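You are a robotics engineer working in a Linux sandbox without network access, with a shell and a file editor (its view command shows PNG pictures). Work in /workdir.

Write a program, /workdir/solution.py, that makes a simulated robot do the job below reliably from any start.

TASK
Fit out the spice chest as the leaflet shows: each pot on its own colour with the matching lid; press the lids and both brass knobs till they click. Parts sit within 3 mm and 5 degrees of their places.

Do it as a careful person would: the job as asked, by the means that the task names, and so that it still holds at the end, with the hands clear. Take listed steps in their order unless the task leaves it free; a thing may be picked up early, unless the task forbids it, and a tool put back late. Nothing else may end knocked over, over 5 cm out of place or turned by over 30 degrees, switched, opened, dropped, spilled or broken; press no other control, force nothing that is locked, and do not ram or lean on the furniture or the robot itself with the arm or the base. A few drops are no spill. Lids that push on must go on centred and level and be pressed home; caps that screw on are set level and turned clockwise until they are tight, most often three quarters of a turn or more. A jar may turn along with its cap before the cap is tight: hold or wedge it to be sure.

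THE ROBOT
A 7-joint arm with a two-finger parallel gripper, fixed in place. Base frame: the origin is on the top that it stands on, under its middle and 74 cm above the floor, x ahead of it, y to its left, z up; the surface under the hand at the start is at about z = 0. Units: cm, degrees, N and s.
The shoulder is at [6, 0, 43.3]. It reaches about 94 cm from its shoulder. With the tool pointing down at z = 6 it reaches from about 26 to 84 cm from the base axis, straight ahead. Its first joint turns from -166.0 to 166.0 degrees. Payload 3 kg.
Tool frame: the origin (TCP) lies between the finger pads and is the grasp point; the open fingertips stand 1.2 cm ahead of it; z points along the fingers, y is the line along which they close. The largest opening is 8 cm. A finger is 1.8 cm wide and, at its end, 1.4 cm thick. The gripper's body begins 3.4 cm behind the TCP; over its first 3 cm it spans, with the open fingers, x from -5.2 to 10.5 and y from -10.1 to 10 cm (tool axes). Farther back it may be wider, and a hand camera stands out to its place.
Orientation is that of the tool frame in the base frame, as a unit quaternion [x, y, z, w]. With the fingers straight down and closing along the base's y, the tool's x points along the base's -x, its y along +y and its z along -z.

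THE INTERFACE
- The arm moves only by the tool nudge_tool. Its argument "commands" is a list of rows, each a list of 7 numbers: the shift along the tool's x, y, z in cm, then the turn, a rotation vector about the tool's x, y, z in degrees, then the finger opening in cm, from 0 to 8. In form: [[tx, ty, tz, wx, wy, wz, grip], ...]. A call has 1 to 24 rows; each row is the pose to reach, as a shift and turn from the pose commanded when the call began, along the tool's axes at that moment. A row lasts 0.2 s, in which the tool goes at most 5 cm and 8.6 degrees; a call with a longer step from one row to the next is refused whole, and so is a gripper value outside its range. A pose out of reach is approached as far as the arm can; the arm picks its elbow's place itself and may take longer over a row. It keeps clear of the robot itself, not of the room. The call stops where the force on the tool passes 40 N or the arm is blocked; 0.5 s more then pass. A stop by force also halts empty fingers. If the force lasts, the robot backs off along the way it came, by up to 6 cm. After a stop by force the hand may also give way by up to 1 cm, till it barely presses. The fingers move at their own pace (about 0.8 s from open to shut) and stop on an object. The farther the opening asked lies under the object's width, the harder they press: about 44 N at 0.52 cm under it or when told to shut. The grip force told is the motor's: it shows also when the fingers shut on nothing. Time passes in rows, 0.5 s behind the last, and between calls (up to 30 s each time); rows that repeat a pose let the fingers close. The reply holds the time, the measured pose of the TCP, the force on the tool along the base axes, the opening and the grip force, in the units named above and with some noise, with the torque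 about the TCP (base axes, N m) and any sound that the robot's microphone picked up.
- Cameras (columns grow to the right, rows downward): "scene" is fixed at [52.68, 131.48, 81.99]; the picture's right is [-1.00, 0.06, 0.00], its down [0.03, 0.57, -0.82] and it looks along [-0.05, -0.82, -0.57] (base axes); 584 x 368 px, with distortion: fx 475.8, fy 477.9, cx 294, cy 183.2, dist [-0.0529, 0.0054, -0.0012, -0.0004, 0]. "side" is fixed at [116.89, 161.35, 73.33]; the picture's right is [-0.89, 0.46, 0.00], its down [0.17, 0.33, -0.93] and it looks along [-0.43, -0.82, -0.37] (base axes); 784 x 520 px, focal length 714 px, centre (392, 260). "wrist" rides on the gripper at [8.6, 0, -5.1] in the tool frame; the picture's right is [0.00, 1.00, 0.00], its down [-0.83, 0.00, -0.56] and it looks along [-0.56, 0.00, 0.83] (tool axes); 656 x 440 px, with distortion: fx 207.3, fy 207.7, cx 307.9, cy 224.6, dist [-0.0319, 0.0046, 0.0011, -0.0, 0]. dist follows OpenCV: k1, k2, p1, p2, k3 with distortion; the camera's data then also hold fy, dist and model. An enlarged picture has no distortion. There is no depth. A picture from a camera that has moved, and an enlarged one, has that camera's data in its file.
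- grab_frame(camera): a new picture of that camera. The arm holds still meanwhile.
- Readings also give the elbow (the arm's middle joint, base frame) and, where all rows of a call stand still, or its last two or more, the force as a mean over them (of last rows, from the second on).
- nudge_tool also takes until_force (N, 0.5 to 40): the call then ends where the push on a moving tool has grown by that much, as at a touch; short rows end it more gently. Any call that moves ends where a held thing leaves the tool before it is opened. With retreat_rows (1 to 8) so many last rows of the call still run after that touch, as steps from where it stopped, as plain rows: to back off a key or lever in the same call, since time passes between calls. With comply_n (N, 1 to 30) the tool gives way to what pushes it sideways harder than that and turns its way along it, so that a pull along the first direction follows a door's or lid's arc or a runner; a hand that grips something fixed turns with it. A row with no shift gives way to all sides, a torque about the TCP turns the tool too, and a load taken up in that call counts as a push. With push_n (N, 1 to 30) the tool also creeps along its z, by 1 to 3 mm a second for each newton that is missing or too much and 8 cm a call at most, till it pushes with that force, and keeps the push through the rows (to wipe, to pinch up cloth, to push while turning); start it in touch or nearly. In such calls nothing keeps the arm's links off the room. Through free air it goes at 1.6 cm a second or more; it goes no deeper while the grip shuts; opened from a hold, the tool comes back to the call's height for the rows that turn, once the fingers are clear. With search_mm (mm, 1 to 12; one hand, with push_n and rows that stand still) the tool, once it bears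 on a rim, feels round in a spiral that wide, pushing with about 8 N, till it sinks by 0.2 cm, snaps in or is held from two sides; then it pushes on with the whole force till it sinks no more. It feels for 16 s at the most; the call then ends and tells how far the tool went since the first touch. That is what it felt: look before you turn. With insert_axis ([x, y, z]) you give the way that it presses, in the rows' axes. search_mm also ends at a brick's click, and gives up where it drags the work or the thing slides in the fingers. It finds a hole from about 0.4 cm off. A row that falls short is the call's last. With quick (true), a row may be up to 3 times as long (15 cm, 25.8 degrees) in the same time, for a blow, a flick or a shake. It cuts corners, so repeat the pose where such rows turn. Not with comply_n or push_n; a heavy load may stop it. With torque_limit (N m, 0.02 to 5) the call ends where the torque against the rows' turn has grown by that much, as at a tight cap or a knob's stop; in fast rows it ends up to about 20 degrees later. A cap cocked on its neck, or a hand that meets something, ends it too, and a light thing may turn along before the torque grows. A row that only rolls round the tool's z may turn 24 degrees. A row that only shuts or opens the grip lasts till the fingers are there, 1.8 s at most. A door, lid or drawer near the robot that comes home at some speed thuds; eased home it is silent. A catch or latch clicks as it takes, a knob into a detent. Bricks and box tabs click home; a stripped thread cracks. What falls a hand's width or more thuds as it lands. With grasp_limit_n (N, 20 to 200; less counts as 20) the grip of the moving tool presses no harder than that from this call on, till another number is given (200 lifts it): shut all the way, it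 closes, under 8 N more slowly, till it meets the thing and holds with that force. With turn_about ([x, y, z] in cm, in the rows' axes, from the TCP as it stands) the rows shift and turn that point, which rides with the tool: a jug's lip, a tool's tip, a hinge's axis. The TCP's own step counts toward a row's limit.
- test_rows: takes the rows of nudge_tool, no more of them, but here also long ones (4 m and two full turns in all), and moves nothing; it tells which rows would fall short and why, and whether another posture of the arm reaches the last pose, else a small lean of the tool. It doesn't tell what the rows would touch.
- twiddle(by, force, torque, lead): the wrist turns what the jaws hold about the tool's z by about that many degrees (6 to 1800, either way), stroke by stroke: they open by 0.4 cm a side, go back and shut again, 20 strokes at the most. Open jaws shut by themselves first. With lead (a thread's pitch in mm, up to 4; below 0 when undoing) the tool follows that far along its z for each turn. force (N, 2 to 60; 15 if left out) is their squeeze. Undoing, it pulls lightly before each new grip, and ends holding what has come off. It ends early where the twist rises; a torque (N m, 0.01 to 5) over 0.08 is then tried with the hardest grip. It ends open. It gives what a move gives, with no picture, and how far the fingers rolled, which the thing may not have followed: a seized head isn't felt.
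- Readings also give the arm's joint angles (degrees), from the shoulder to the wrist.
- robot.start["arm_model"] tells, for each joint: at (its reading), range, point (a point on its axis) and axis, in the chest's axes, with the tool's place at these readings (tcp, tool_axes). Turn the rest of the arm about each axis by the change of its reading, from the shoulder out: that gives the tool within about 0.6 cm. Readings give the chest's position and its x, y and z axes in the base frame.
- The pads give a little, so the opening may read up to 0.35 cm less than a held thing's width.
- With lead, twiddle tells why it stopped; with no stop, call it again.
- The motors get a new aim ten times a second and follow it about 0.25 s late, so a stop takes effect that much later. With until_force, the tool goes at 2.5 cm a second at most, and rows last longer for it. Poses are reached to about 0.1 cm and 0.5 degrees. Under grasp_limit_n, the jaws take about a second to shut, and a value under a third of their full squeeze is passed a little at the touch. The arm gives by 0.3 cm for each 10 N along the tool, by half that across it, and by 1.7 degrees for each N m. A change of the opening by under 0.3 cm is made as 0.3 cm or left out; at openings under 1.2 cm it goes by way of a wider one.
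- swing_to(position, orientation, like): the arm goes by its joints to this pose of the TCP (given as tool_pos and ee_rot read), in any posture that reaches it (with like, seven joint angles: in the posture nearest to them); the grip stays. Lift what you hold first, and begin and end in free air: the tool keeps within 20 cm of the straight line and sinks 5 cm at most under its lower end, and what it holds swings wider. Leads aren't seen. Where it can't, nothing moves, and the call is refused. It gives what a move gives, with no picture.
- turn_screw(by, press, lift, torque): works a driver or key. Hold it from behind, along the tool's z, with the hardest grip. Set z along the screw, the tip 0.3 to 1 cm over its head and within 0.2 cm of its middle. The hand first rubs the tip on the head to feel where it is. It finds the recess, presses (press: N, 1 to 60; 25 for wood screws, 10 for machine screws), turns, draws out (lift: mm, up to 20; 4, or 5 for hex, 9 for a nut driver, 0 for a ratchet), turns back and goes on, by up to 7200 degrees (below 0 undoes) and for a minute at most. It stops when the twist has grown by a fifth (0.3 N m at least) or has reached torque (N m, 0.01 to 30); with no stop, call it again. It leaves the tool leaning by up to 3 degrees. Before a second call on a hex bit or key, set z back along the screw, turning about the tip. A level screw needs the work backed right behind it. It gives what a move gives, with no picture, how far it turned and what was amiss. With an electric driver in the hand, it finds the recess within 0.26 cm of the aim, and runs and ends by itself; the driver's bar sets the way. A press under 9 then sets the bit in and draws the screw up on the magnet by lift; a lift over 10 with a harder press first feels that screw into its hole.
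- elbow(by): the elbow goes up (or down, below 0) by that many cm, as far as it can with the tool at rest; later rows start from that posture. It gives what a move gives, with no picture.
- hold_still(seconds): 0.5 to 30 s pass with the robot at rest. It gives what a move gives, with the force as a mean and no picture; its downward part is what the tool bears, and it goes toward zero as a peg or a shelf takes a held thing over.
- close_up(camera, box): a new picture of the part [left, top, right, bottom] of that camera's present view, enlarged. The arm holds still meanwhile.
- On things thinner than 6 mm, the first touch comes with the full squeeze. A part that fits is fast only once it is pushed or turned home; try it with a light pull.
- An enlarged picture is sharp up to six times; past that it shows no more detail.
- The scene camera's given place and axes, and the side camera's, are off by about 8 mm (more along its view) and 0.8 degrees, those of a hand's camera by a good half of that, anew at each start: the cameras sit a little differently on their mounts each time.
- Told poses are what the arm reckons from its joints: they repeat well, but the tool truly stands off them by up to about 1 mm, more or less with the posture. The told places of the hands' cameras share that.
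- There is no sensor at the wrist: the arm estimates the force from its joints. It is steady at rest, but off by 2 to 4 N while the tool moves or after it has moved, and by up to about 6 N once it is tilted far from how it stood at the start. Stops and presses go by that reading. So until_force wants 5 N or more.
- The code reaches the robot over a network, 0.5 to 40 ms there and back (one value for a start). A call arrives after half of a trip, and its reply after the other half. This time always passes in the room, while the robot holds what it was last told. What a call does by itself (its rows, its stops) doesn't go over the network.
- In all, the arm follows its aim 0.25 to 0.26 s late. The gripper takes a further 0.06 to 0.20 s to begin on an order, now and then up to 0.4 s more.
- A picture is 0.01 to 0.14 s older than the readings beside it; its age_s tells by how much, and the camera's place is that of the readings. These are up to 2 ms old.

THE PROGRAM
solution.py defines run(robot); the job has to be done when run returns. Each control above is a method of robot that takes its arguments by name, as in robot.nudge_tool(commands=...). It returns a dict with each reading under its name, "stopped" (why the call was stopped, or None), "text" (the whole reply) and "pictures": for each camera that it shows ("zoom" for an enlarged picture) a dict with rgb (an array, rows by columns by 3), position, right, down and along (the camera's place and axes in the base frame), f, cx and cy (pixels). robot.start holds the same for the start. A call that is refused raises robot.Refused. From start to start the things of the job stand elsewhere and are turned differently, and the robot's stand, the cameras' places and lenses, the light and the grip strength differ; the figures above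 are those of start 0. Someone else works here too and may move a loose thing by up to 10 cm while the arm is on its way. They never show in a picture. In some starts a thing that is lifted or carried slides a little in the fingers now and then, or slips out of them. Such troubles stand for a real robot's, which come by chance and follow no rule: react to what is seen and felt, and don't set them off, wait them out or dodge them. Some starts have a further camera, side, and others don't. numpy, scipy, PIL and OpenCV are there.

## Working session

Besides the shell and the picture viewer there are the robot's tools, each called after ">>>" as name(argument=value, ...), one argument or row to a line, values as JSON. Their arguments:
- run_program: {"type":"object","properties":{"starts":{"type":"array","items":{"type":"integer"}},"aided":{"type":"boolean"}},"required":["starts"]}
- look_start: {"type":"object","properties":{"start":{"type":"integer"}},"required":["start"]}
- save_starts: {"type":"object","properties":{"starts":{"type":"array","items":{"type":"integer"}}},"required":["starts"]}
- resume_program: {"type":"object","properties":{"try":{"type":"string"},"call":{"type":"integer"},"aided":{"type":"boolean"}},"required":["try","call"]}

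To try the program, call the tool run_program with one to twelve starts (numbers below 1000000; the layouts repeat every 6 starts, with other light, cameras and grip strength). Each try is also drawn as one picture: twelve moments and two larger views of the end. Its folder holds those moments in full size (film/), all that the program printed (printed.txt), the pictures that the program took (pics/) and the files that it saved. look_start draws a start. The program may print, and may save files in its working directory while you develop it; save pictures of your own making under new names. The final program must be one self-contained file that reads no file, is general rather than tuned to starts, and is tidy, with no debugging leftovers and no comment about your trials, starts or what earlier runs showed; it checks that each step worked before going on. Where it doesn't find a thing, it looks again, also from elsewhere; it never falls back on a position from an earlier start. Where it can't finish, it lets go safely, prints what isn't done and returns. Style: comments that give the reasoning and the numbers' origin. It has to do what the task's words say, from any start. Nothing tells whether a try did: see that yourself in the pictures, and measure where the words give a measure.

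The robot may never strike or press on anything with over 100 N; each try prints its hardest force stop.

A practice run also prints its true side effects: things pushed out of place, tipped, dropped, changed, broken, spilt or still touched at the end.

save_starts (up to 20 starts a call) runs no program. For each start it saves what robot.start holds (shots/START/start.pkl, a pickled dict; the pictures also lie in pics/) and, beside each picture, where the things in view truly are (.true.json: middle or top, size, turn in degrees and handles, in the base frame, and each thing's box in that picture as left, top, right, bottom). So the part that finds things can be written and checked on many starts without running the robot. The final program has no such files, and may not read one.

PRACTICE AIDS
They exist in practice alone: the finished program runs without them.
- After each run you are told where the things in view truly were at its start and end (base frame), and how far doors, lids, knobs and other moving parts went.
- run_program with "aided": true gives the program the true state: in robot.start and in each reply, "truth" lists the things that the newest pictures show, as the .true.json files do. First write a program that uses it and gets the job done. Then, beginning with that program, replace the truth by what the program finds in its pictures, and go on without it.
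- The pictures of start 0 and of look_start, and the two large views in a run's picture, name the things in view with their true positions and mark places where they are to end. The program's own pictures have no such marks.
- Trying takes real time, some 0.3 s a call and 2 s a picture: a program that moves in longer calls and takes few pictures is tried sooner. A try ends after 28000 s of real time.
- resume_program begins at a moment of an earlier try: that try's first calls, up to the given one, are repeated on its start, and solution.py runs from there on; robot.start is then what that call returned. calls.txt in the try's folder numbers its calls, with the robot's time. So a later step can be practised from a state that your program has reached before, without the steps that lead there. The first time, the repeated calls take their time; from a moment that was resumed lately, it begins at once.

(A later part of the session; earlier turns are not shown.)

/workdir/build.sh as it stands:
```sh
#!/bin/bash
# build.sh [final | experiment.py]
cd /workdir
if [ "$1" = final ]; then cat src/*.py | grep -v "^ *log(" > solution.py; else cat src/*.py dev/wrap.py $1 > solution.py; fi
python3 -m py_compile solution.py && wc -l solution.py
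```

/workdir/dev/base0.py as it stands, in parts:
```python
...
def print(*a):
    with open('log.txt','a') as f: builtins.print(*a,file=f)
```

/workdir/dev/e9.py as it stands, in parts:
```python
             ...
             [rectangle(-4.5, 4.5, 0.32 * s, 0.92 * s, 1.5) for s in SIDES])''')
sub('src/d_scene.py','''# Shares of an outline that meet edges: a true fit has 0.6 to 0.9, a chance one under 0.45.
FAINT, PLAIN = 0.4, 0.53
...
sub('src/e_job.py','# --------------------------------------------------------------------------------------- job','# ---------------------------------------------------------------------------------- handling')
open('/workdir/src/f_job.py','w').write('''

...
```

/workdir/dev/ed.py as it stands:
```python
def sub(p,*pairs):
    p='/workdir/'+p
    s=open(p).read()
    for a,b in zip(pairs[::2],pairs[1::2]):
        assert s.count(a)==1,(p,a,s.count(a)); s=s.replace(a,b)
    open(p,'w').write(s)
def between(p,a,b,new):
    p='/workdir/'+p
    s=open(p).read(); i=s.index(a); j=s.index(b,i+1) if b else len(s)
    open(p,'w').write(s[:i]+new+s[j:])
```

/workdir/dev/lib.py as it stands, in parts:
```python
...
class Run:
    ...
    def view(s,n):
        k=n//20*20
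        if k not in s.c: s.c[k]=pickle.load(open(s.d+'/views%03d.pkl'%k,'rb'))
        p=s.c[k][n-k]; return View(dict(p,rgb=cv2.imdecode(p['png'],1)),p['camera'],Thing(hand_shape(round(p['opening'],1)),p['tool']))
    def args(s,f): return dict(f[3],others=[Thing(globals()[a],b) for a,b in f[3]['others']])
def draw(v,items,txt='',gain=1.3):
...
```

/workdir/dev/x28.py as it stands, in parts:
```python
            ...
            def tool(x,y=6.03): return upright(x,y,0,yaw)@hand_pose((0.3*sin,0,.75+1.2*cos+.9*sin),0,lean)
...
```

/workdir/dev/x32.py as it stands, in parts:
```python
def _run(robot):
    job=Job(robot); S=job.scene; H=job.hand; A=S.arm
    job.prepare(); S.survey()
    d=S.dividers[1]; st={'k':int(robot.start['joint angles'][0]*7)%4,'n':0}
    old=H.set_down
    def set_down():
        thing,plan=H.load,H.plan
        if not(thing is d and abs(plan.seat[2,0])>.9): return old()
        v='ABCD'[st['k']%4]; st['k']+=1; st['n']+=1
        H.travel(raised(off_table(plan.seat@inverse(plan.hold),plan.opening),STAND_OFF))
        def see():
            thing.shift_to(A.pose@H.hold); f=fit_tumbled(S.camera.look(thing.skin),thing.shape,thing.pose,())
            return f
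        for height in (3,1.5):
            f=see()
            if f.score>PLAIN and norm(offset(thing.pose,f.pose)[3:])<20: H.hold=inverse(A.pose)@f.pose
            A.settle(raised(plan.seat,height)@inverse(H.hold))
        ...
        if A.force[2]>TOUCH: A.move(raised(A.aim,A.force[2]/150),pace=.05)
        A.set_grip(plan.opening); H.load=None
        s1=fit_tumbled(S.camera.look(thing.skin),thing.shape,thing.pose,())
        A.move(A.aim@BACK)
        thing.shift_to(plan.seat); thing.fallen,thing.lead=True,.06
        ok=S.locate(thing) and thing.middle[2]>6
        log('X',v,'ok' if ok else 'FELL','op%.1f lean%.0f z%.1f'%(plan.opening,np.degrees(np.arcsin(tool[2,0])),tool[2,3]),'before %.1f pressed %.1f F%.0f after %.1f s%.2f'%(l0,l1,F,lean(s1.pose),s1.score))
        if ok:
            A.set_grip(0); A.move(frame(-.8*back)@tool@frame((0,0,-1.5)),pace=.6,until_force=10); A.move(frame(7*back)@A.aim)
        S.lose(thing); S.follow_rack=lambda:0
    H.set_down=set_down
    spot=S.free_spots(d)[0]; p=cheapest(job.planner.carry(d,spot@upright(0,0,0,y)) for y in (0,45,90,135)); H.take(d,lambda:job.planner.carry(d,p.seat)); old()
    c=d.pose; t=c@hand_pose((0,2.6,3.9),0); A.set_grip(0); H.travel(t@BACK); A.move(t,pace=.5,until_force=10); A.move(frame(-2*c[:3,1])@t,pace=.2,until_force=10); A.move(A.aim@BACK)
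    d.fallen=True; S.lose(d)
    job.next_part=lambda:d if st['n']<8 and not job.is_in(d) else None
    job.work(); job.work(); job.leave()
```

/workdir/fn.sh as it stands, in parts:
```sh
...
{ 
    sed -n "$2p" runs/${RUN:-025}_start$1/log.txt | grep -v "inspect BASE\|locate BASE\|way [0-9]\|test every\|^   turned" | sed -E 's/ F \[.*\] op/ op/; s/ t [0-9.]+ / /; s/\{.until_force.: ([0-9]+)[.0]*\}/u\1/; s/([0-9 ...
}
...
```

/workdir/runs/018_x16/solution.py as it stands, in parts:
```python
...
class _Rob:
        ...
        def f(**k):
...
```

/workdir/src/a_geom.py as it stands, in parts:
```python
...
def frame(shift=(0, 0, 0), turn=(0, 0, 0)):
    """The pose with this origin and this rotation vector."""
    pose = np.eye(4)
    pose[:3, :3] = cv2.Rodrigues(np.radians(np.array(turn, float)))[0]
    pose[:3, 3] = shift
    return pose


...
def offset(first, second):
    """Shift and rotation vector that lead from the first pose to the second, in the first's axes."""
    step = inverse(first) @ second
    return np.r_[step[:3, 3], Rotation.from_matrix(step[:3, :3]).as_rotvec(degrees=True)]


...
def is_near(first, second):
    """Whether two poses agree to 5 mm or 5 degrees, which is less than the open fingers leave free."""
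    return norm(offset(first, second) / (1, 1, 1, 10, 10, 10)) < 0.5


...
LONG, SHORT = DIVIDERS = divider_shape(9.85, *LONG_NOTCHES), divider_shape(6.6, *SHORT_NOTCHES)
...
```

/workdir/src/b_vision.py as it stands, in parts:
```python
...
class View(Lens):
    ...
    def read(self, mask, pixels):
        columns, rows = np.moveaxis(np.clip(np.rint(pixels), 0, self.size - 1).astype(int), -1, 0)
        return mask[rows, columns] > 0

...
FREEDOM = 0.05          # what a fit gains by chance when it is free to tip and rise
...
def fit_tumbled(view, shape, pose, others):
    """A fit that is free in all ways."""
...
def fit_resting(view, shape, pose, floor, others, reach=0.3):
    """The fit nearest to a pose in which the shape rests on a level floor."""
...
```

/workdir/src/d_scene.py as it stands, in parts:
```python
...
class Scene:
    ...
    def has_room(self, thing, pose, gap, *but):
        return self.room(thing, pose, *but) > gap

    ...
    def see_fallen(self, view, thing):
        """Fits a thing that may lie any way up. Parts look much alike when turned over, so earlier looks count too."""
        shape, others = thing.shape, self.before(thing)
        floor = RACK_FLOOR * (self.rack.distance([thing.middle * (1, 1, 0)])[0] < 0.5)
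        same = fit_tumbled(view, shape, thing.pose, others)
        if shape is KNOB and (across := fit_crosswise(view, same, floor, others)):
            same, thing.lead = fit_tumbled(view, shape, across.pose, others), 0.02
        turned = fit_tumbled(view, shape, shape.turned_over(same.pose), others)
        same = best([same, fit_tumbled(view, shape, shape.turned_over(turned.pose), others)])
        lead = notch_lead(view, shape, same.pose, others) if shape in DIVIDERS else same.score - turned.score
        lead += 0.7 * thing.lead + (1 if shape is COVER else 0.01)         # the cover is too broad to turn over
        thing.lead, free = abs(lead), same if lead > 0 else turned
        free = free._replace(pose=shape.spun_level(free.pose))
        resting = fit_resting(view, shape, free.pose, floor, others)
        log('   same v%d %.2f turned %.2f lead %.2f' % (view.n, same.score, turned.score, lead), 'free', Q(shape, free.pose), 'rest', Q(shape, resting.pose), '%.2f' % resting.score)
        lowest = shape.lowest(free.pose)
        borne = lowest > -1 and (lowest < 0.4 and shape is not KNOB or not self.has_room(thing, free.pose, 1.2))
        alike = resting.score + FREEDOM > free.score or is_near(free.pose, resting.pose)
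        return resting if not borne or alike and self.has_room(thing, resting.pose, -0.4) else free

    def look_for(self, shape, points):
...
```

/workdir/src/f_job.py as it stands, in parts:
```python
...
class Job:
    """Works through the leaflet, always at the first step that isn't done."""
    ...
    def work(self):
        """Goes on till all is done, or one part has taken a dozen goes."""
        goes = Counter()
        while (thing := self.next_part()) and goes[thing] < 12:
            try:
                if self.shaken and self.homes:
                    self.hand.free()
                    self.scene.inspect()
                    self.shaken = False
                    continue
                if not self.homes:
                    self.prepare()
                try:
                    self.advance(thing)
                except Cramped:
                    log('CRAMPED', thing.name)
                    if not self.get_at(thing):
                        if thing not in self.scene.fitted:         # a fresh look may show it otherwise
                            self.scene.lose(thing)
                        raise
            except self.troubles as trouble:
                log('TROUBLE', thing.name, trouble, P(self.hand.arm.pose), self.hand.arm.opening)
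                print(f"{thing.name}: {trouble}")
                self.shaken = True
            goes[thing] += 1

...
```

>>> run_program(
  starts=[0,2,3,4,5],
  aided=true,
)

```text
start 0: the program ran to its end; ended at 3836 s after 1638 calls; force stops 0; side effects: none; picture: runs/052_start0/film.png
truly, at the start (base frame, cm): teak chest base middle [50.6, 21.3, 3.0], turned -138.0 degrees; long divider middle [49.4, -14.1, 2.1], turned -144.0 degrees; short divider middle [44.7, -7.6, 2.1], turned -144.0 degrees; short divider middle [47.0, -10.8, 2.1], turned -144.0 degrees; brown spice pot middle [83.3, 31.0, 2.5], turned -164.0 degrees; red spice pot middle [76.9, 23.7, 2.5], turned -171.0 degrees; yellow spice pot middle [59.3, 40.9, 2.5], turned -132.0 degrees; green spice pot middle [68.7, 30.7, 2.5], turned -132.0 degrees; black spice pot middle [67.2, 43.1, 2.5], turned -133.0 degrees; chest cover middle [63.6, 7.5, 3.9], turned -134.0 degrees; white spice pot middle [57.6, 54.1, 2.5], turned -165.0 degrees; red pot lid middle [21.1, 0.2, 1.1], turned -111.0 degrees; brown pot lid middle [29.5, 23.9, 1.1], turned -163.0 degrees; white pot lid middle [30.0, -2.4, 1.1], turned -136.0 degrees; green pot lid middle [26.7, 6.8, 1.1], turned -140.0 degrees; black pot lid middle [37.3, 5.7, 1.1], turned -169.0 degrees
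truly, at the end (base frame, cm): teak chest base middle [50.6, 21.3, 3.0], turned -138.0 degrees; long divider middle [49.3, -14.1, 2.1], turned -144.0 degrees; short divider middle [44.6, -7.6, 2.1], turned -144.0 degrees; short divider middle [39.4, 30.0, 6.6], turned -150.0 degrees; brown spice pot middle [83.3, 31.0, 2.5], turned -164.0 degrees; red spice pot middle [76.9, 23.7, 2.5], turned -171.0 degrees; yellow spice pot middle [60.1, 40.7, 2.5], turned -136.0 degrees; green spice pot middle [68.7, 30.7, 2.5], turned -132.0 degrees; black spice pot middle [67.2, 43.1, 2.5], turned -133.0 degrees; chest cover middle [63.6, 7.5, 3.9], turned -134.0 degrees; white spice pot middle [57.6, 54.1, 2.5], turned -165.0 degrees; red pot lid middle [21.1, 0.2, 1.1], turned -111.0 degrees; brown pot lid middle [29.5, 24.0, 1.1], turned -163.0 degrees; white pot lid middle [30.0, -2.4, 1.1], turned -136.0 degrees; green pot lid middle [26.7, 6.8, 1.1], turned -140.0 degrees; black pot lid middle [37.3, 5.7, 1.1], turned -169.0 degrees
first short divider: things aren't as they were last seen
<run_path>.Missing: the first short divider isn't to be seen

start 2: the program ran to its end; ended at 271 s after 199 calls; force stops 0; side effects: none; picture: runs/052_start2/film.png
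truly, at the start (base frame, cm): teak chest base middle [49.7, 20.6, 3.0], turned -141.0 degrees; long divider middle [42.4, -12.4, 2.1], turned -148.0 degrees; short divider middle [38.2, -5.6, 2.1], turned -148.0 degrees; short divider middle [40.3, -9.0, 2.1], turned -148.0 degrees; brown spice pot middle [79.6, 41.7, 2.5], turned -165.0 degrees; red spice pot middle [76.7, 25.5, 2.5], turned -120.0 degrees; yellow spice pot middle [60.1, 39.8, 2.5], turned -133.0 degrees; green spice pot middle [64.1, 33.3, 2.5], turned -148.0 degrees; black spice pot middle [53.0, 47.9, 2.5], turned -105.0 degrees; chest cover middle [64.9, 7.9, 3.9], turned -137.0 degrees; white spice pot middle [61.2, 54.8, 2.5], turned -130.0 degrees; red pot lid middle [19.4, 0.3, 1.1], turned -148.0 degrees; brown pot lid middle [31.9, 26.0, 1.1], turned -164.0 degrees; white pot lid middle [33.4, -0.2, 1.1], turned -124.0 degrees; green pot lid middle [20.1, 11.2, 1.1], turned -170.0 degrees; black pot lid middle [36.9, 6.3, 1.1], turned -131.0 degrees
truly, at the end (base frame, cm): teak chest base middle [49.7, 20.6, 3.0], turned -141.0 degrees; long divider middle [42.4, -12.4, 2.1], turned -148.0 degrees; short divider middle [38.2, -5.6, 2.1], turned -148.0 degrees; short divider middle [47.2, 18.5, 3.6], turned -51.0 degrees; brown spice pot middle [79.6, 41.7, 2.5], turned -165.0 degrees; red spice pot middle [76.7, 25.5, 2.5], turned -120.0 degrees; yellow spice pot middle [60.1, 39.8, 2.5], turned -133.0 degrees; green spice pot middle [64.1, 33.3, 2.5], turned -148.0 degrees; black spice pot middle [53.0, 47.9, 2.5], turned -105.0 degrees; chest cover middle [64.9, 7.9, 3.9], turned -137.0 degrees; white spice pot middle [61.2, 54.8, 2.5], turned -130.0 degrees; red pot lid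 middle [19.4, 0.3, 1.1], turned -148.0 degrees; brown pot lid middle [31.9, 26.0, 1.1], turned -164.0 degrees; white pot lid middle [33.4, -0.2, 1.1], turned -124.0 degrees; green pot lid middle [20.1, 11.2, 1.1], turned -170.0 degrees; black pot lid middle [36.9, 6.3, 1.1], turned -131.0 degrees

start 3: the program ran to its end; ended at 2813 s after 1197 calls; force stops 0; side effects: none; picture: runs/052_start3/film.png
truly, at the start (base frame, cm): teak chest base middle [48.1, 20.8, 3.0], turned -139.0 degrees; long divider middle [41.9, -13.7, 2.1], turned -136.0 degrees; short divider middle [36.3, -7.9, 2.1], turned -136.0 degrees; short divider middle [39.1, -10.8, 2.1], turned -136.0 degrees; brown spice pot middle [82.6, 31.8, 2.5], turned -140.0 degrees; red spice pot middle [70.9, 38.0, 2.5], turned -140.0 degrees; yellow spice pot middle [47.2, 38.0, 2.5], turned -134.0 degrees; green spice pot middle [61.4, 37.5, 2.5], turned -125.0 degrees; black spice pot middle [56.8, 49.2, 2.5], turned -113.0 degrees; chest cover middle [65.3, 7.7, 3.9], turned -133.0 degrees; white spice pot middle [72.2, 54.4, 2.5], turned -159.0 degrees; red pot lid middle [20.4, -1.9, 1.1], turned -111.0 degrees; brown pot lid middle [30.8, 11.2, 1.1], turned -125.0 degrees; white pot lid middle [33.6, 0.0, 1.1], turned -136.0 degrees; green pot lid middle [27.2, 21.6, 1.1], turned -156.0 degrees; black pot lid middle [38.7, 4.4, 1.1], turned -135.0 degrees
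truly, at the end (base frame, cm): teak chest base middle [48.1, 20.8, 3.0], turned -139.0 degrees; long divider middle [41.8, -13.6, 2.1], turned -136.0 degrees; short divider middle [36.3, -7.9, 2.1], turned -136.0 degrees; short divider middle [34.1, 31.2, 6.6], turned -120.0 degrees; brown spice pot middle [82.6, 31.8, 2.5], turned -140.0 degrees; red spice pot middle [70.9, 38.0, 2.5], turned -140.0 degrees; yellow spice pot middle [47.2, 38.0, 2.5], turned -134.0 degrees; green spice pot middle [61.4, 37.5, 2.5], turned -125.0 degrees; black spice pot middle [56.8, 49.2, 2.5], turned -113.0 degrees; chest cover middle [65.3, 7.7, 3.9], turned -133.0 degrees; white spice pot middle [72.2, 54.4, 2.5], turned -159.0 degrees; red pot lid middle [20.4, -1.9, 1.1], turned -111.0 degrees; brown pot lid middle [30.8, 11.2, 1.1], turned -125.0 degrees; white pot lid middle [33.6, 0.0, 1.1], turned -136.0 degrees; green pot lid middle [27.2, 21.6, 1.1], turned -156.0 degrees; black pot lid middle [38.7, 4.4, 1.1], turned -135.0 degrees
first short divider: the way isn't clear
first short divider: things aren't as they were last seen

start 4: the program ran to its end; ended at 315 s after 203 calls; force stops 0; side effects: none; picture: runs/052_start4/film.png
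truly, at the start (base frame, cm): teak chest base middle [48.8, 20.3, 3.0], turned -135.0 degrees; long divider middle [42.1, -13.3, 2.1], turned -145.0 degrees; short divider middle [37.5, -6.7, 2.1], turned -145.0 degrees; short divider middle [39.8, -10.0, 2.1], turned -145.0 degrees; brown spice pot middle [77.8, 45.1, 2.5], turned -119.0 degrees; red spice pot middle [73.4, 36.3, 2.5], turned -104.0 degrees; yellow spice pot middle [53.1, 41.7, 2.5], turned -144.0 degrees; green spice pot middle [59.4, 38.0, 2.5], turned -135.0 degrees; black spice pot middle [67.0, 41.4, 2.5], turned -138.0 degrees; chest cover middle [63.3, 10.5, 3.9], turned -139.0 degrees; white spice pot middle [64.1, 50.7, 2.5], turned -133.0 degrees; red pot lid middle [18.6, 14.1, 1.1], turned -167.0 degrees; brown pot lid middle [35.6, 26.8, 1.1], turned -168.0 degrees; white pot lid middle [32.6, 0.2, 1.1], turned -130.0 degrees; green pot lid middle [24.9, 3.2, 1.1], turned -113.0 degrees; black pot lid middle [39.3, 4.2, 1.1], turned -132.0 degrees
truly, at the end (base frame, cm): teak chest base middle [48.7, 20.4, 3.0], turned -135.0 degrees; long divider middle [42.1, -13.3, 2.1], turned -145.0 degrees; short divider middle [37.6, -6.8, 2.1], turned -145.0 degrees; short divider middle [46.5, 18.1, 3.6], turned 135.0 degrees; brown spice pot middle [77.8, 45.1, 2.5], turned -119.0 degrees; red spice pot middle [73.4, 36.3, 2.5], turned -104.0 degrees; yellow spice pot middle [53.1, 41.7, 2.5], turned -144.0 degrees; green spice pot middle [59.4, 38.0, 2.5], turned -135.0 degrees; black spice pot middle [67.0, 41.4, 2.5], turned -138.0 degrees; chest cover middle [63.3, 10.5, 3.9], turned -139.0 degrees; white spice pot middle [64.1, 50.7, 2.5], turned -133.0 degrees; red pot lid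 middle [18.6, 14.1, 1.1], turned -167.0 degrees; brown pot lid middle [35.6, 26.8, 1.1], turned -168.0 degrees; white pot lid middle [32.6, 0.2, 1.1], turned -130.0 degrees; green pot lid middle [24.9, 3.2, 1.1], turned -113.0 degrees; black pot lid middle [39.3, 4.2, 1.1], turned -132.0 degrees

start 5: the program ran to its end; ended at 398 s after 269 calls; force stops 0; side effects: none; picture: runs/052_start5/film.png
truly, at the start (base frame, cm): teak chest base middle [50.2, -18.6, 3.0], turned 172.0 degrees; long divider middle [21.8, -40.3, 2.1], turned -176.0 degrees; short divider middle [21.2, -32.4, 2.1], turned -176.0 degrees; short divider middle [21.5, -36.3, 2.1], turned -176.0 degrees; brown spice pot middle [82.3, -26.1, 2.5], turned 176.0 degrees; red spice pot middle [76.1, -35.4, 2.5], turned -160.0 degrees; yellow spice pot middle [69.5, -8.9, 2.5], turned -171.0 degrees; green spice pot middle [72.5, -24.1, 2.5], turned 179.0 degrees; black spice pot middle [78.5, -11.7, 2.5], turned -160.0 degrees; chest cover middle [54.4, -38.8, 3.9], turned 171.0 degrees; white spice pot middle [86.9, -5.5, 2.5], turned -176.0 degrees; red pot lid middle [23.1, -7.7, 1.1], turned -169.0 degrees; brown pot lid middle [38.4, -3.2, 1.1], turned -143.0 degrees; white pot lid middle [22.6, -25.3, 1.1], turned -164.0 degrees; green pot lid middle [22.9, -15.9, 1.1], turned 164.0 degrees; black pot lid middle [29.8, -22.9, 1.1], turned 180.0 degrees
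truly, at the end (base frame, cm): teak chest base middle [50.2, -18.6, 3.0], turned 172.0 degrees; long divider middle [21.8, -40.3, 2.1], turned -176.0 degrees; short divider middle [21.2, -32.4, 2.1], turned -176.0 degrees; short divider middle [53.4, -19.1, 3.6], turned -98.0 degrees; brown spice pot middle [82.3, -26.1, 2.5], turned 176.0 degrees; red spice pot middle [76.1, -35.4, 2.5], turned -160.0 degrees; yellow spice pot middle [69.5, -8.9, 2.5], turned -171.0 degrees; green spice pot middle [72.5, -24.1, 2.5], turned 179.0 degrees; black spice pot middle [78.5, -11.7, 2.5], turned -160.0 degrees; chest cover middle [54.4, -38.8, 3.9], turned 171.0 degrees; white spice pot middle [86.9, -5.5, 2.5], turned -176.0 degrees; red pot lid middle [23.1, -7.7, 1.1], turned -169.0 degrees; brown pot lid middle [38.2, -4.3, 1.1], turned -145.0 degrees; white pot lid middle [22.6, -25.3, 1.1], turned -164.0 degrees; green pot lid middle [22.9, -15.9, 1.1], turned 164.0 degrees; black pot lid middle [29.8, -22.9, 1.1], turned 180.0 degrees
first short divider: the way isn't clear
```

```bash
cd /workdir && cp final_v40.py solution.py && grep "^X " runs/052_start*/log.txt | sed 's/runs.052_start//; s/.log.txt:X//' | sort -k2,3
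```

```text
5 A FELL op4.5 lean-43 z8.3 before 0.2 pressed 1.0 F12 after 8.9 s0.83
0 A ok op4.5 lean67 z8.1 before 0.1 pressed 0.4 F2 after 0.7 s0.95
4 A ok op4.5 lean72 z8.1 before 0.1 pressed -0.1 F12 after -1.0 s0.92
0 B ok op4.5 lean61 z5.3 before 0.0 pressed 0.0 F5 after 0.6 s0.88
5 B ok op4.5 lean60 z8.4 before 0.2 pressed 0.2 F1 after -0.7 s0.95
0 C ok op4.5 lean60 z8.2 before -0.1 pressed -0.0 F2 after -0.1 s0.95
3 C ok op4.5 lean67 z5.1 before 0.3 pressed 1.0 F-2 after 1.3 s0.90
0 D FELL op1.8 lean61 z6.8 before 0.2 pressed 0.1 F1 after 3.3 s0.40
5 D FELL op4.5 lean72 z8.1 before -0.2 pressed 0.1 F13 after -2.5 s0.37
2 D ok op4.5 lean60 z5.3 before -0.1 pressed 0.7 F3 after -0.0 s0.83
```

```bash
cd /workdir && for s in 0 3; do echo == $s; grep -n "^X \|TROUBLE\|^FALLEN\|^PLAN\|NOWAY" runs/052_start$s/log.txt | sed -E 's/([0-9]\.[0-9])[0-9]([ )])/\1\2/g; s/first short divider/D/' | cut -c1-110 | awk '/FALLEN/{ if(++c<=4) print; next} {if(c>4) print "   ...",c; c=0; print} END{print c}' | tail -32; done; grep -n "def fallen_guesses" -A32 src/b_vision.py; grep -n "^LIES" -A8 src/*.py
```

```text
== 0
710:FALLEN (23.2 44.4 6.6 h16 e90 t90) s0.1 v1.00
712:FALLEN (47.1 29.1 5.5 h44 e10 t14) s0.6 v0.67
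714:FALLEN (12.6 26.4 0.2 h45 e0 t90) s0.3 v0.85
   ... 53
848:PLAN D (39.9 28.4 6.6 y119.7 t90.0) 4.4 (37.3 36.8 0.0 y-120.0 t0.0) (37.4 37.0 2.5 y-120.0 l-36.0) (38.6 
853:TROUBLE D things aren't as they were last seen (35.8 35.6 10.8 y119.8 l54.0) 1.8
865:FALLEN (39.2 29.9 6.6 h-6 e-90 t90) s0.5 v1.00
867:FALLEN (19.5 49.5 0.3 h135 e0 t90) s0.4 v0.88
869:FALLEN (47.1 29.1 6.1 h44 e12 t15) s0.6 v0.66
871:FALLEN (13.5 27.3 0.2 h45 e-0 t90) s0.3 v0.89
   ... 50
997:PLAN D (39.9 28.5 6.6 y119.7 t90.0) 4.4 (37.3 36.8 0.0 y-120.0 t0.0) (37.4 37.0 2.5 y-120.0 l-36.0) (38.6 
1002:TROUBLE D things aren't as they were last seen (35.8 35.6 10.9 y120.0 l54.0) 1.8
1014:FALLEN (39.2 29.9 6.6 h-11 e-90 t90) s0.5 v1.00
1016:FALLEN (19.2 50.0 0.2 h135 e0 t90) s0.4 v0.86
1018:FALLEN (47.2 29.1 5.4 h43 e7 t168) s0.6 v0.74
1020:FALLEN (13.1 26.9 0.3 h45 e-0 t90) s0.3 v0.84
   ... 52
1152:PLAN D (39.9 28.4 6.6 y120.0 t90.0) 4.4 (37.3 36.8 0.0 y-120.0 t0.0) (37.4 37.0 2.5 y-120.0 l-36.0) (38.6
1157:TROUBLE D things aren't as they were last seen (35.8 35.5 10.8 y120.2 l54.3) 1.8
1169:FALLEN (39.2 29.9 6.6 h-9 e-90 t90) s0.5 v1.00
1171:FALLEN (19.5 49.6 0.3 h135 e0 t90) s0.4 v0.88
1173:FALLEN (47.3 29.1 5.4 h45 e15 t18) s0.6 v0.67
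1175:FALLEN (14.4 39.8 0.3 h136 e0 t90) s0.3 v0.87
   ... 25
1232:PLAN D (39.9 28.5 6.6 y120.0 t90.0) 4.4 (37.3 36.8 0.0 y-120.0 t0.0) (37.4 37.0 2.5 y-120.0 l-36.0) (38.6
1237:TROUBLE D things aren't as they were last seen (35.7 35.6 10.8 y120.0 l54.0) 1.8
1249:FALLEN (39.2 29.9 6.6 h-14 e-90 t90) s0.5 v1.00
1251:FALLEN (21.8 52.0 0.3 h135 e0 t90) s0.3 v0.81
1253:FALLEN (47.1 29.2 6.0 h45 e17 t20) s0.6 v0.68
1255:FALLEN (15.7 25.9 5.6 h49 e-8 t65) s0.4 v0.86
67
== 3
   ... 7
1070:PLAN D (35.3 30.5 6.6 y150.1 t90.0) 7.5 (51.0 -22.4 0.0 y-30.0 t0.0) (50.9 -22.3 2.5 y-30.0 l-18.0) (33.1
1077:TROUBLE D things aren't as they were last seen (27.3 35.2 8.8 y150.0 l72.1) 1.79
1089:FALLEN (34.0 31.3 6.6 h163 e-90 t90) s0.6 v1.00
1091:FALLEN (17.8 49.6 0.3 h135 e0 t90) s0.4 v0.90
1093:FALLEN (47.0 29.2 1.6 h41 e0 t0) s0.0 v0.00
1095:FALLEN (8.6 43.4 0.2 h135 e-0 t90) s0.4 v0.77
   ... 9
1108:PLAN D (35.3 30.5 6.6 y150.3 t90.0) 7.5 (51.0 -22.4 0.0 y-30.0 t0.0) (50.9 -22.3 2.5 y-30.0 l-18.0) (33.1
1115:TROUBLE D things aren't as they were last seen (27.3 35.1 8.8 y150.2 l72.2) 1.79
1127:FALLEN (34.1 31.3 6.6 h163 e-90 t90) s0.6 v1.00
1129:FALLEN (16.4 51.1 0.2 h134 e-0 t90) s0.3 v0.80
1131:FALLEN (44.5 29.0 6.6 h39 e-11 t18) s0.5 v0.72
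1133:FALLEN (12.9 39.1 0.3 h135 e0 t90) s0.4 v1.00
   ... 9
1146:PLAN D (35.3 30.6 6.6 y150.0 t90.0) 7.4 (51.0 -22.4 0.0 y-30.0 t0.0) (50.9 -22.3 2.5 y-30.0 l-18.0) (33.1
1153:TROUBLE D things aren't as they were last seen (27.4 35.2 8.8 y150.0 l71.9) 1.79
1165:FALLEN (34.1 31.3 6.6 h167 e-90 t90) s0.6 v1.00
1167:FALLEN (21.0 46.4 0.2 h134 e-0 t90) s0.3 v1.00
1169:FALLEN (41.5 24.8 1.6 h32 e0 t180) s0.1 v0.66
1171:FALLEN (9.1 42.9 0.2 h135 e2 t114) s0.4 v0.81
   ... 8
1182:PLAN D (35.3 30.5 6.6 y150.1 t90.0) 7.5 (51.0 -22.4 0.0 y-30.0 t0.0) (50.9 -22.3 2.5 y-30.0 l-18.0) (33.1
1189:TROUBLE D things aren't as they were last seen (27.3 35.1 8.8 y150.1 l72.0) 1.79
1201:FALLEN (34.1 31.3 6.6 h163 e-90 t90) s0.6 v1.00
1203:FALLEN (21.0 46.5 0.2 h135 e-0 t90) s0.5 v1.00
1205:FALLEN (40.9 24.2 1.6 h47 e0 t0) s0.2 v0.53
1207:FALLEN (8.7 43.3 0.3 h135 e-0 t90) s0.4 v0.80
   ... 9
1220:PLAN D (35.3 30.6 6.6 y150.0 t90.0) 7.4 (51.0 -22.4 0.0 y-30.0 t0.0) (50.9 -22.3 2.5 y-30.0 l-18.0) (33.1
1227:TROUBLE D things aren't as they were last seen (27.3 35.1 8.8 y150.0 l71.9) 1.79
0
286:def fallen_guesses(view, shape, spots, span):
287-    """For each way that a shape can lie or lean, its likeliest poses within `span` of one of the spots."""
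288-    for lie in (shape.lying(*angles) for angles in LIES[shape][:3] + PROPPED.get(shape, [])):
289-        poses, found = headings(shape, lie), []
290-        for spot in spots:
291-            outlines = [shape.outline(frame(spot) @ pose, view.eye) for pose in poses]
292-            found += [(match, frame(spot + (x, y, 0)) @ poses[index])
293-                      for match, x, y, index in by_edges(view, outlines, spot + shape.middle(lie), span)[:10]]
294-        yield from (pose for _, pose in sorted(found, key=lambda row: -row[0])[:10])
295-
296-
297-def fit_tumbled(view, shape, pose, others):
298-    """A fit that is free in all ways."""
299-    def improved(found, starts):
300-        fits = [found] + [fit(view, shape, start, TUMBLED, 0.6, others, pivot) for start in starts]
301-        return max((fit(view, shape, rough.pose, TUMBLED, 0.2, others, pivot) for rough in fits),
302-                   key=lambda fine: discounted(fine).score)
303-
304-    pivot, middle = upright(*shape.middle(pose)), frame(shape.height / 2 * UP)
305-    found = improved(best_fit(view, shape, pose, TUMBLED, 0.6, others, pivot), ())
306-    if shape in DIVIDERS:
307-        # A board's long edges fit as well when it is slid along, nearer or farther, or leans the other way.
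308-        found = improved(found, [found.pose @ upright(x * side, 0) for x in (1, 2, 4, 6.5) for side in SIDES])
309-        sight = shape.middle(found.pose) - view.eye
310-        found = improved(found, [frame(share * sight) @ found.pose for share in (-0.12, -0.06, 0.06, 0.12)])
311-        found = improved(found, [found.pose @ middle @ frame(turn=(roll, 0, 0)) @ inverse(middle)
312-                                 for roll in range(-75, 90, 15)])
313-    elif not shape.period:
314-        # A cylinder's sides fit as well when one end is propped up.
315-        found = improved(found, [shape.spun_level(found.pose) @ middle @ frame(turn=(0, pitch, 0)) @ inverse(middle)
316-                                 @ frame(shift * UP) for pitch in (-40, -20, 20, 40) for shift in (-0.4, 0, 0.4)])
317-    return found
318-
src/a_geom.py:373:LIES = {POT: [(0, 0), (90, 0), (180, 0)], KNOB: [(0, 0), (90, 0), (180, 0)], LID: [(0, 0), (146, 0), (180, 0)],
src/a_geom.py-374-        LONG: [(0, 0), (0, 90), (90, 0), (0, -90), (-90, 0), (180, 0)], COVER: [(0, 0)]}
src/a_geom.py:375:LIES[SHORT], LIES[CLOSED_POT] = LIES[LONG], LIES[POT]
src/a_geom.py-376-PROPPED = dict.fromkeys((*POTS, LID, KNOB), [(45, 0)]) | dict.fromkeys(DIVIDERS, [(0, 45), (0, -45)])
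```

```bash
cd /workdir && for a in "0 848,866" "3 1070,1090"; do set -- $a; sed -n "$2p" runs/052_start$1/log.txt | grep "fit v\|same v\|FALLEN" | cut -c1-140; done; grep -n "^PLAIN\|^SURE\|^FAINT\|^FREEDOM\|^HIDDEN\|^def is_there\|^def discounted" -A2 src/b_vision.py | head -40
```

```text
   same v646 0.95 turned 0.93 lead 0.02 free (39.4 29.9 6.7 h48 e-89 t90) rest (39.3 29.8 6.6 h22 e-90 t90) 0.62
   fit v647 inspect BASE (50.36 21.26 0.05 y42.14 t0.0) s0.86 v0.97 d [-0.04 -0.   -0.    0.    0.   -0.01]
   fit v647 inspect BASE (50.36 21.26 0.05 y42.14 t0.0) s0.86 v0.97 d [-0.04  0.   -0.    0.    0.   -0.36]
   fit v647 inspect BASE (45.56 16.89 0.05 y42.44 t0.0) s0.47 v1.00 d [-0.17  0.3  -0.    0.    0.   -0.06]
   fit v647 inspect BASE (50.67 21.38 0.05 y36.05 t0.0) s0.27 v0.97 d [ 0.19  0.34 -0.    0.   -0.    3.55]
   fit v648 locate BASE (50.36 21.28 0.05 y42.13 t0.0) s0.92 v0.97 d [ 0.01  0.01  0.    0.   -0.   -0.01]
   same v651 0.91 turned 0.89 lead 0.01 free (39.3 29.9 6.5 h35 e-89 t90) rest (39.2 29.9 6.6 h-6 e-90 t90) 0.57
FALLEN (39.2 29.9 6.6 h-6 e-90 t90) s0.57 v1.00
   same v653 0.61 turned 0.46 lead 0.02 free (20.0 49.1 0.7 h137 e13 t64) rest (19.5 49.5 0.3 h135 e0 t90) 0.46
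   fit v830 review SHORT (35.42 30.24 6.60 y149.16 t90.0) s0.39 v1.00 d [-0.    0.27 -0.24  0.96 -0.    0.  ]
   same v831 0.81 turned 0.81 lead 0.02 free (34.0 31.2 6.6 h-120 e-88 t90) rest (34.1 31.3 6.6 h78 e-90 t90) 0.43
   fit v832 inspect BASE (48.08 20.94 -0.04 y41.31 t0.0) s0.87 v0.93 d [ 0.09  0.01  0.    0.   -0.   -0.08]
   fit v832 inspect BASE (48.08 20.94 -0.04 y41.31 t0.0) s0.87 v0.93 d [ 0.09  0.01  0.    0.   -0.   -1.19]
   fit v832 inspect BASE (52.98 25.23 -0.04 y41.03 t0.0) s0.56 v0.81 d [-0.02  0.21 -0.    0.   -0.    3.53]
   fit v832 inspect BASE (52.67 20.65 -0.04 y131.21 t0.0) s0.52 v0.92 d [ 0.16  0.06 -0.   -0.   -0.   -1.29]
   fit v833 locate BASE (48.04 20.89 -0.04 y41.41 t0.0) s0.92 v0.93 d [-0.06 -0.01  0.    0.   -0.    0.1 ]
   same v836 0.89 turned 0.90 lead 0.01 free (34.0 31.2 6.5 h-125 e-89 t90) rest (34.0 31.3 6.6 h163 e-90 t90) 0.65
FALLEN (34.0 31.3 6.6 h163 e-90 t90) s0.65 v1.00
   same v838 0.61 turned 0.46 lead 0.01 free (17.6 50.2 -0.4 h137 e9 t62) rest (17.8 49.6 0.3 h135 e0 t90) 0.45
120:FAINT, PLAIN, SURE = 0.45, 0.53, 0.72
121:FREEDOM = 0.05          # what a fit gains by chance when it is free to tip and rise
122:HIDDEN = 0.25           # with less of its outline in view, a picture tells nothing of a thing
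123-
124-
--
135:def is_there(shape, found):
136-    """Whether a fit shows a thing where it was. Straight sides meet half their edges even when slid along."""
137-    return found.score > FAINT + (0.2 * found.shown if shape.period else 0)
--
140:def discounted(found):
141-    """Where a shape may lie any way up, even half of its outline can meet edges by chance."""
142-    return found._replace(score=found.score * min(1, found.shown / 0.7) ** 0.7)
```

```bash
cd /workdir && sed -n '/^def fit_resting/,/^def /p' src/b_vision.py | head -20; cat > dev/q10.py <<'EOF'
from lib import *
ims=[]
for run,n in (('052_start0',646),('052_start0',651),('052_start3',831),('052_start3',836)):
    R=Run(run); v=R.view(n)
    fs=[f for f in R.F if f[0]==n and f[5]=='tumbled']; f=max(fs,key=lambda f:f[4][1]); oth=R.args(f)['others']
    free=fit_tumbled(v,SHORT,f[4][0],oth); r=fit_resting(v,SHORT,free.pose,0,oth)
    print(n,free.score,r.score,offset(free.pose,r.pose),np.degrees(free.pose[:2,0]))
    ims.append(draw(v,[(SHORT,r.pose,'',oth)],str(n)))
ims=[cv2.resize(i,(656,440)) for i in ims]
cv2.imwrite('../pics/a.png',np.vstack([np.hstack(ims[:2]),np.hstack(ims[2:])])[:,:,::-1])
EOF
cd dev; python3 q10.py
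```

```text
def fit_resting(view, shape, pose, floor, others, reach=0.3):
    """The fit nearest to a pose in which the shape rests on a level floor."""
    middle = shape.middle(pose)
    lie = max((shape.lying(*angles) for angles in LIES[shape]), key=lambda lie: lie[2, :3] @ pose[2, :3])
    # A picture tells distance poorly, so it is shifted along the sight line.
    goal = view.eye + (middle - view.eye) * (view.eye[2] - floor - shape.middle(lie)[2]) / (view.eye[2] - middle[2])
    turn = Rotation.align_vectors(UP, pose[:3, :3] @ lie[2, :3])[0].as_rotvec(degrees=True)
    return best_fit(view, shape, frame(goal, turn) @ frame(-middle) @ pose, STANDING, reach, others)


def sheen(view, pose):
646 0.9497034710310268 0.5570211519588103 [ 0.1   0.11 -0.11  1.34  0.26  0.75] [0.53 0.59]
651 0.9041984397099011 0.6044229319243593 [-0.1   0.13 -0.02  1.09  0.09  0.88] [0.72 0.51]
831 0.8148885050420533 0.42124178869013734 [ 0.02  0.19  0.04  0.53 -0.03  1.54] [-0.78 -1.33]
836 0.8959733818212391 0.5916012342378822 [-0.14  0.15  0.01  1.25 -0.11  1.39] [-0.79 -1.15]
```

View /workdir/pics/a.png

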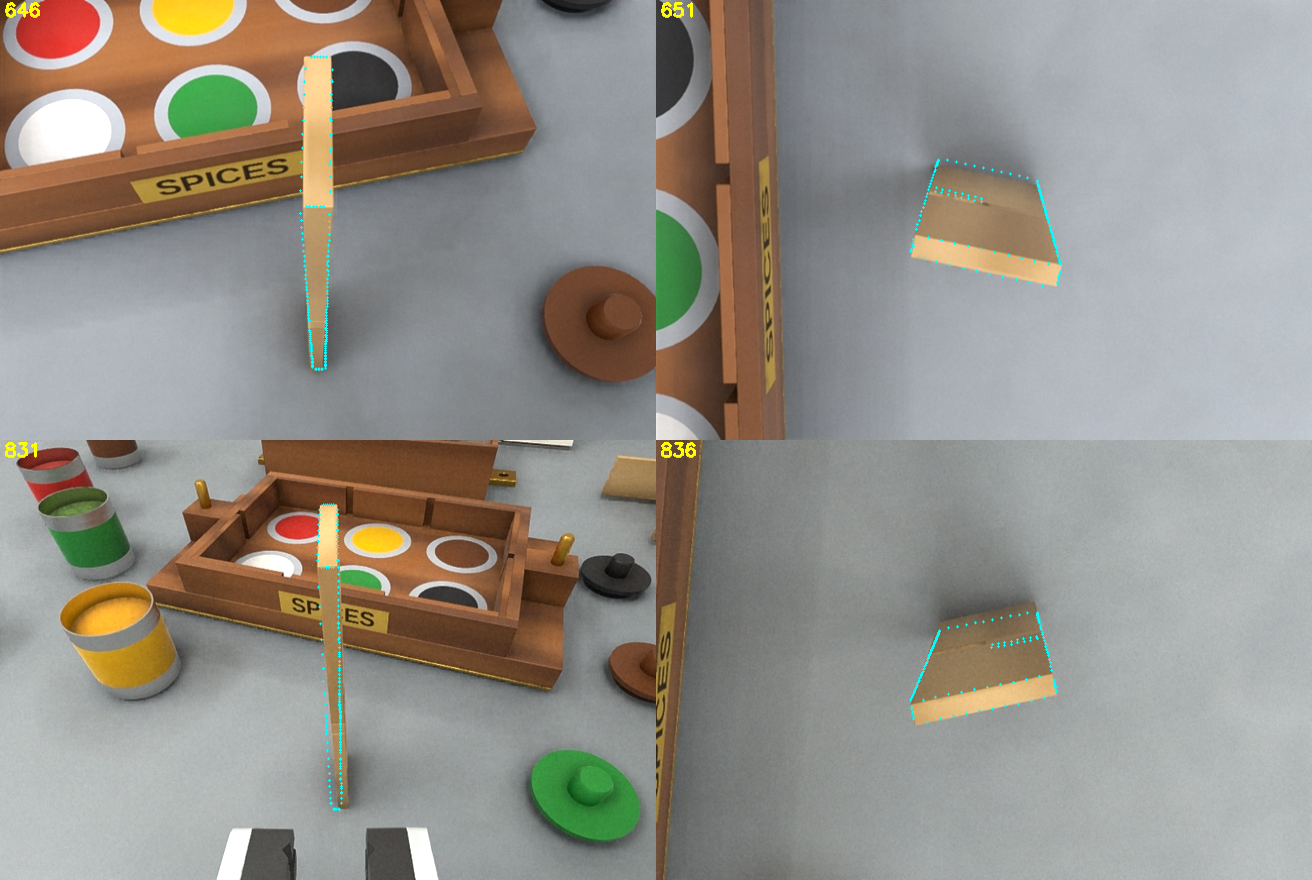

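```bash
cd /workdir && for s in 3 5; do n=$(grep -n "way isn't clear" runs/052_start$s/log.txt | head -1 | cut -d: -f1); sed -n "$((n-7)),$((n+8))p" runs/052_start$s/log.txt | grep -v "fit v" | sed -E 's/ M \[[^]]*\]//; s/ t [0-9.]+ / /; s/\{.until_force.: ([0-9]+)[.0]*\}/u\1/; s/ +/ /g' | cut -c1-190; echo; done
```

```text
 same v57 0.96 turned 0.91 lead 0.34 free (51.0 -24.1 0.2 h-0 e-0 t90) rest (51.0 -24.1 0.2 h-0 e-0 t90) 0.93
 #96 test every row is in reach
 #97 nudge 15 u12 (49.63 -24.04 1.62 y179.9 l-23.9) F [-0.6, -0.1, -0.6] op 4.48 0.1 
 #99 nudge 1 (49.64 -24.04 1.63 y179.9 l-23.9) F [-0.5, -0.1, -0.6] op 3.08 26.9 
 #100 nudge 5 (52.55 -24.07 8.08 y179.9 l-23.9) F [-2.9, 1.3, -1.9] op 3.08 26.8 
NOWAY (52.55 -24.07 8.08 y179.9 l-23.9) [ -25.4 42.4 0.5 111. -13.3 49.3 -194.1] (34.71 32.41 12.22 y60.0 l66.0)
TROUBLE first short divider the way isn't clear (52.55 -24.07 8.08 y179.9 l-23.9) 3.08
 #101 nudge 7 (52.44 -24.01 14.98 y179.9 l-23.9) F [-0.8, 1.6, -1.4] op 3.08 27.4 
 way 22 0
 #102 swing 0 (52.42 -24.03 22.01 y179.9 l-23.9) F [-0.1, 0.8, -1.4] op 3.08 26.9 [ -27 25 2 115 -12 62 -197] 
 #103 swing 0 (52.77 8.39 20.77 y121.4 l-2.2) F [0.1, -0.3, -2.2] op 3.08 26.7 [ 11 33 4 107 -11 85 -100] 
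 #104 swing 0 (34.70 32.42 22.00 y60.3 l66.2) F [0.4, 1.2, -3.1] op 3.08 26.6 [ 51 41 1 98 -8 107 -5] 
 #105 swing 0 (34.77 32.45 12.25 y59.9 l66.0) F [-0.3, 2.2, -1.9] op 3.08 27.3 [ 51 53 1 94 -8 100 -4] 
 #107 nudge 8 u15 (34.82 32.44 8.62 y60.0 l66.2) F [0.3, 2.5, -1.9] op 3.08 27.5 
 #108 nudge 6 u15 (34.83 32.48 8.13 y59.9 l66.0) F [-0.1, 3.1, -3.3] op 3.08 27.3 

 way 0 0
 #85 swing 0 (11.70 -49.89 30.98 y-83.6 l22.1) F [-2.8, 1.2, -1.0] op 0.0 24.2 [-81 13 -3 117 1 72 0] 
 same v52 0.91 turned 0.89 lead 0.28 free (18.2 -52.7 0.2 h135 e-0 t91) rest (18.2 -52.7 0.3 h135 e-0 t90) 0.90
FALLEN (18.2 -52.7 0.3 h135 e-0 t90) s0.90 v1.00
PLAN first short divider (19.30 -51.58 0.25 y-99.8 l-0.0) 44.0 (48.26 -2.87 6.60 y90.00 t90.0) (49.59 -1.27 8.19 y0.0 l72.0) (19.29 -53.84 1.58 y134.9 l-18.0)
 #89 nudge 1 (11.59 -49.90 31.02 y-83.6 l22.1) F [-2.8, 1.3, -0.7] op 4.54 0.1 
NOWAY (11.59 -49.90 31.02 y-83.6 l22.1) [-81. 13.3 -2.7 117.2 0.6 71.6 -0.6] (20.82 -55.37 8.24 y134.9 l-18.0)
TROUBLE first short divider the way isn't clear (11.59 -49.90 31.02 y-83.6 l22.1) 4.54
 way 0 0
 #90 swing 0 (50.29 -18.53 31.00 y-22.9 l24.7) F [-2.2, 0.6, -2.2] op 4.54 0.0 [-24 12 1 120 0 73 0] 
PLAN first short divider (19.30 -51.58 0.25 y-99.8 l-0.0) 44.8 (48.28 -2.88 6.60 y90.00 t90.0) (49.65 -1.28 5.22 y0.0 l66.0) (17.20 -51.74 1.62 y134.9 l-24.0)
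```

```bash
cd /workdir && python3 - <<'EOF'
import sys; sys.path.insert(0,'dev')
from ed import *
sub('src/d_scene.py',
'''        alike = resting.score + FREEDOM > free.score or is_near(free.pose, resting.pose)
        return resting if not borne or alike and self.has_room(thing, resting.pose, -0.4) else free
''','''        if is_near(free.pose, resting.pose):       # a divider on end may lean by a degree, which spoils the plumb fit
            resting = resting._replace(score=max(resting.score, free.score - FREEDOM))
        alike = resting.score >= free.score - FREEDOM
        return resting if not borne or alike and self.has_room(thing, resting.pose, -0.4) else free
''')
sub('src/f_job.py','one part has taken a dozen goes','one part has taken twenty goes','goes[thing] < 12','goes[thing] < 20')
s=open('dev/x32.py').read()
s=s.replace("v='ABCD'[st['k']%4]","v='AB'[st['k']%2]").replace("frame(-.8*back)@tool@frame((0,0,-1.5))","frame(-2*back)@tool@frame((0,0,-1.5))").replace("st['n']<8 and","st['n']<7 and time.time()-t0<1000 and").replace("    job=Job(robot)","    t0=time.time(); job=Job(robot)")
open('dev/x32.py','w').write(s)
EOF
./build.sh dev/x32.py
```

```text
2285 solution.py
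```

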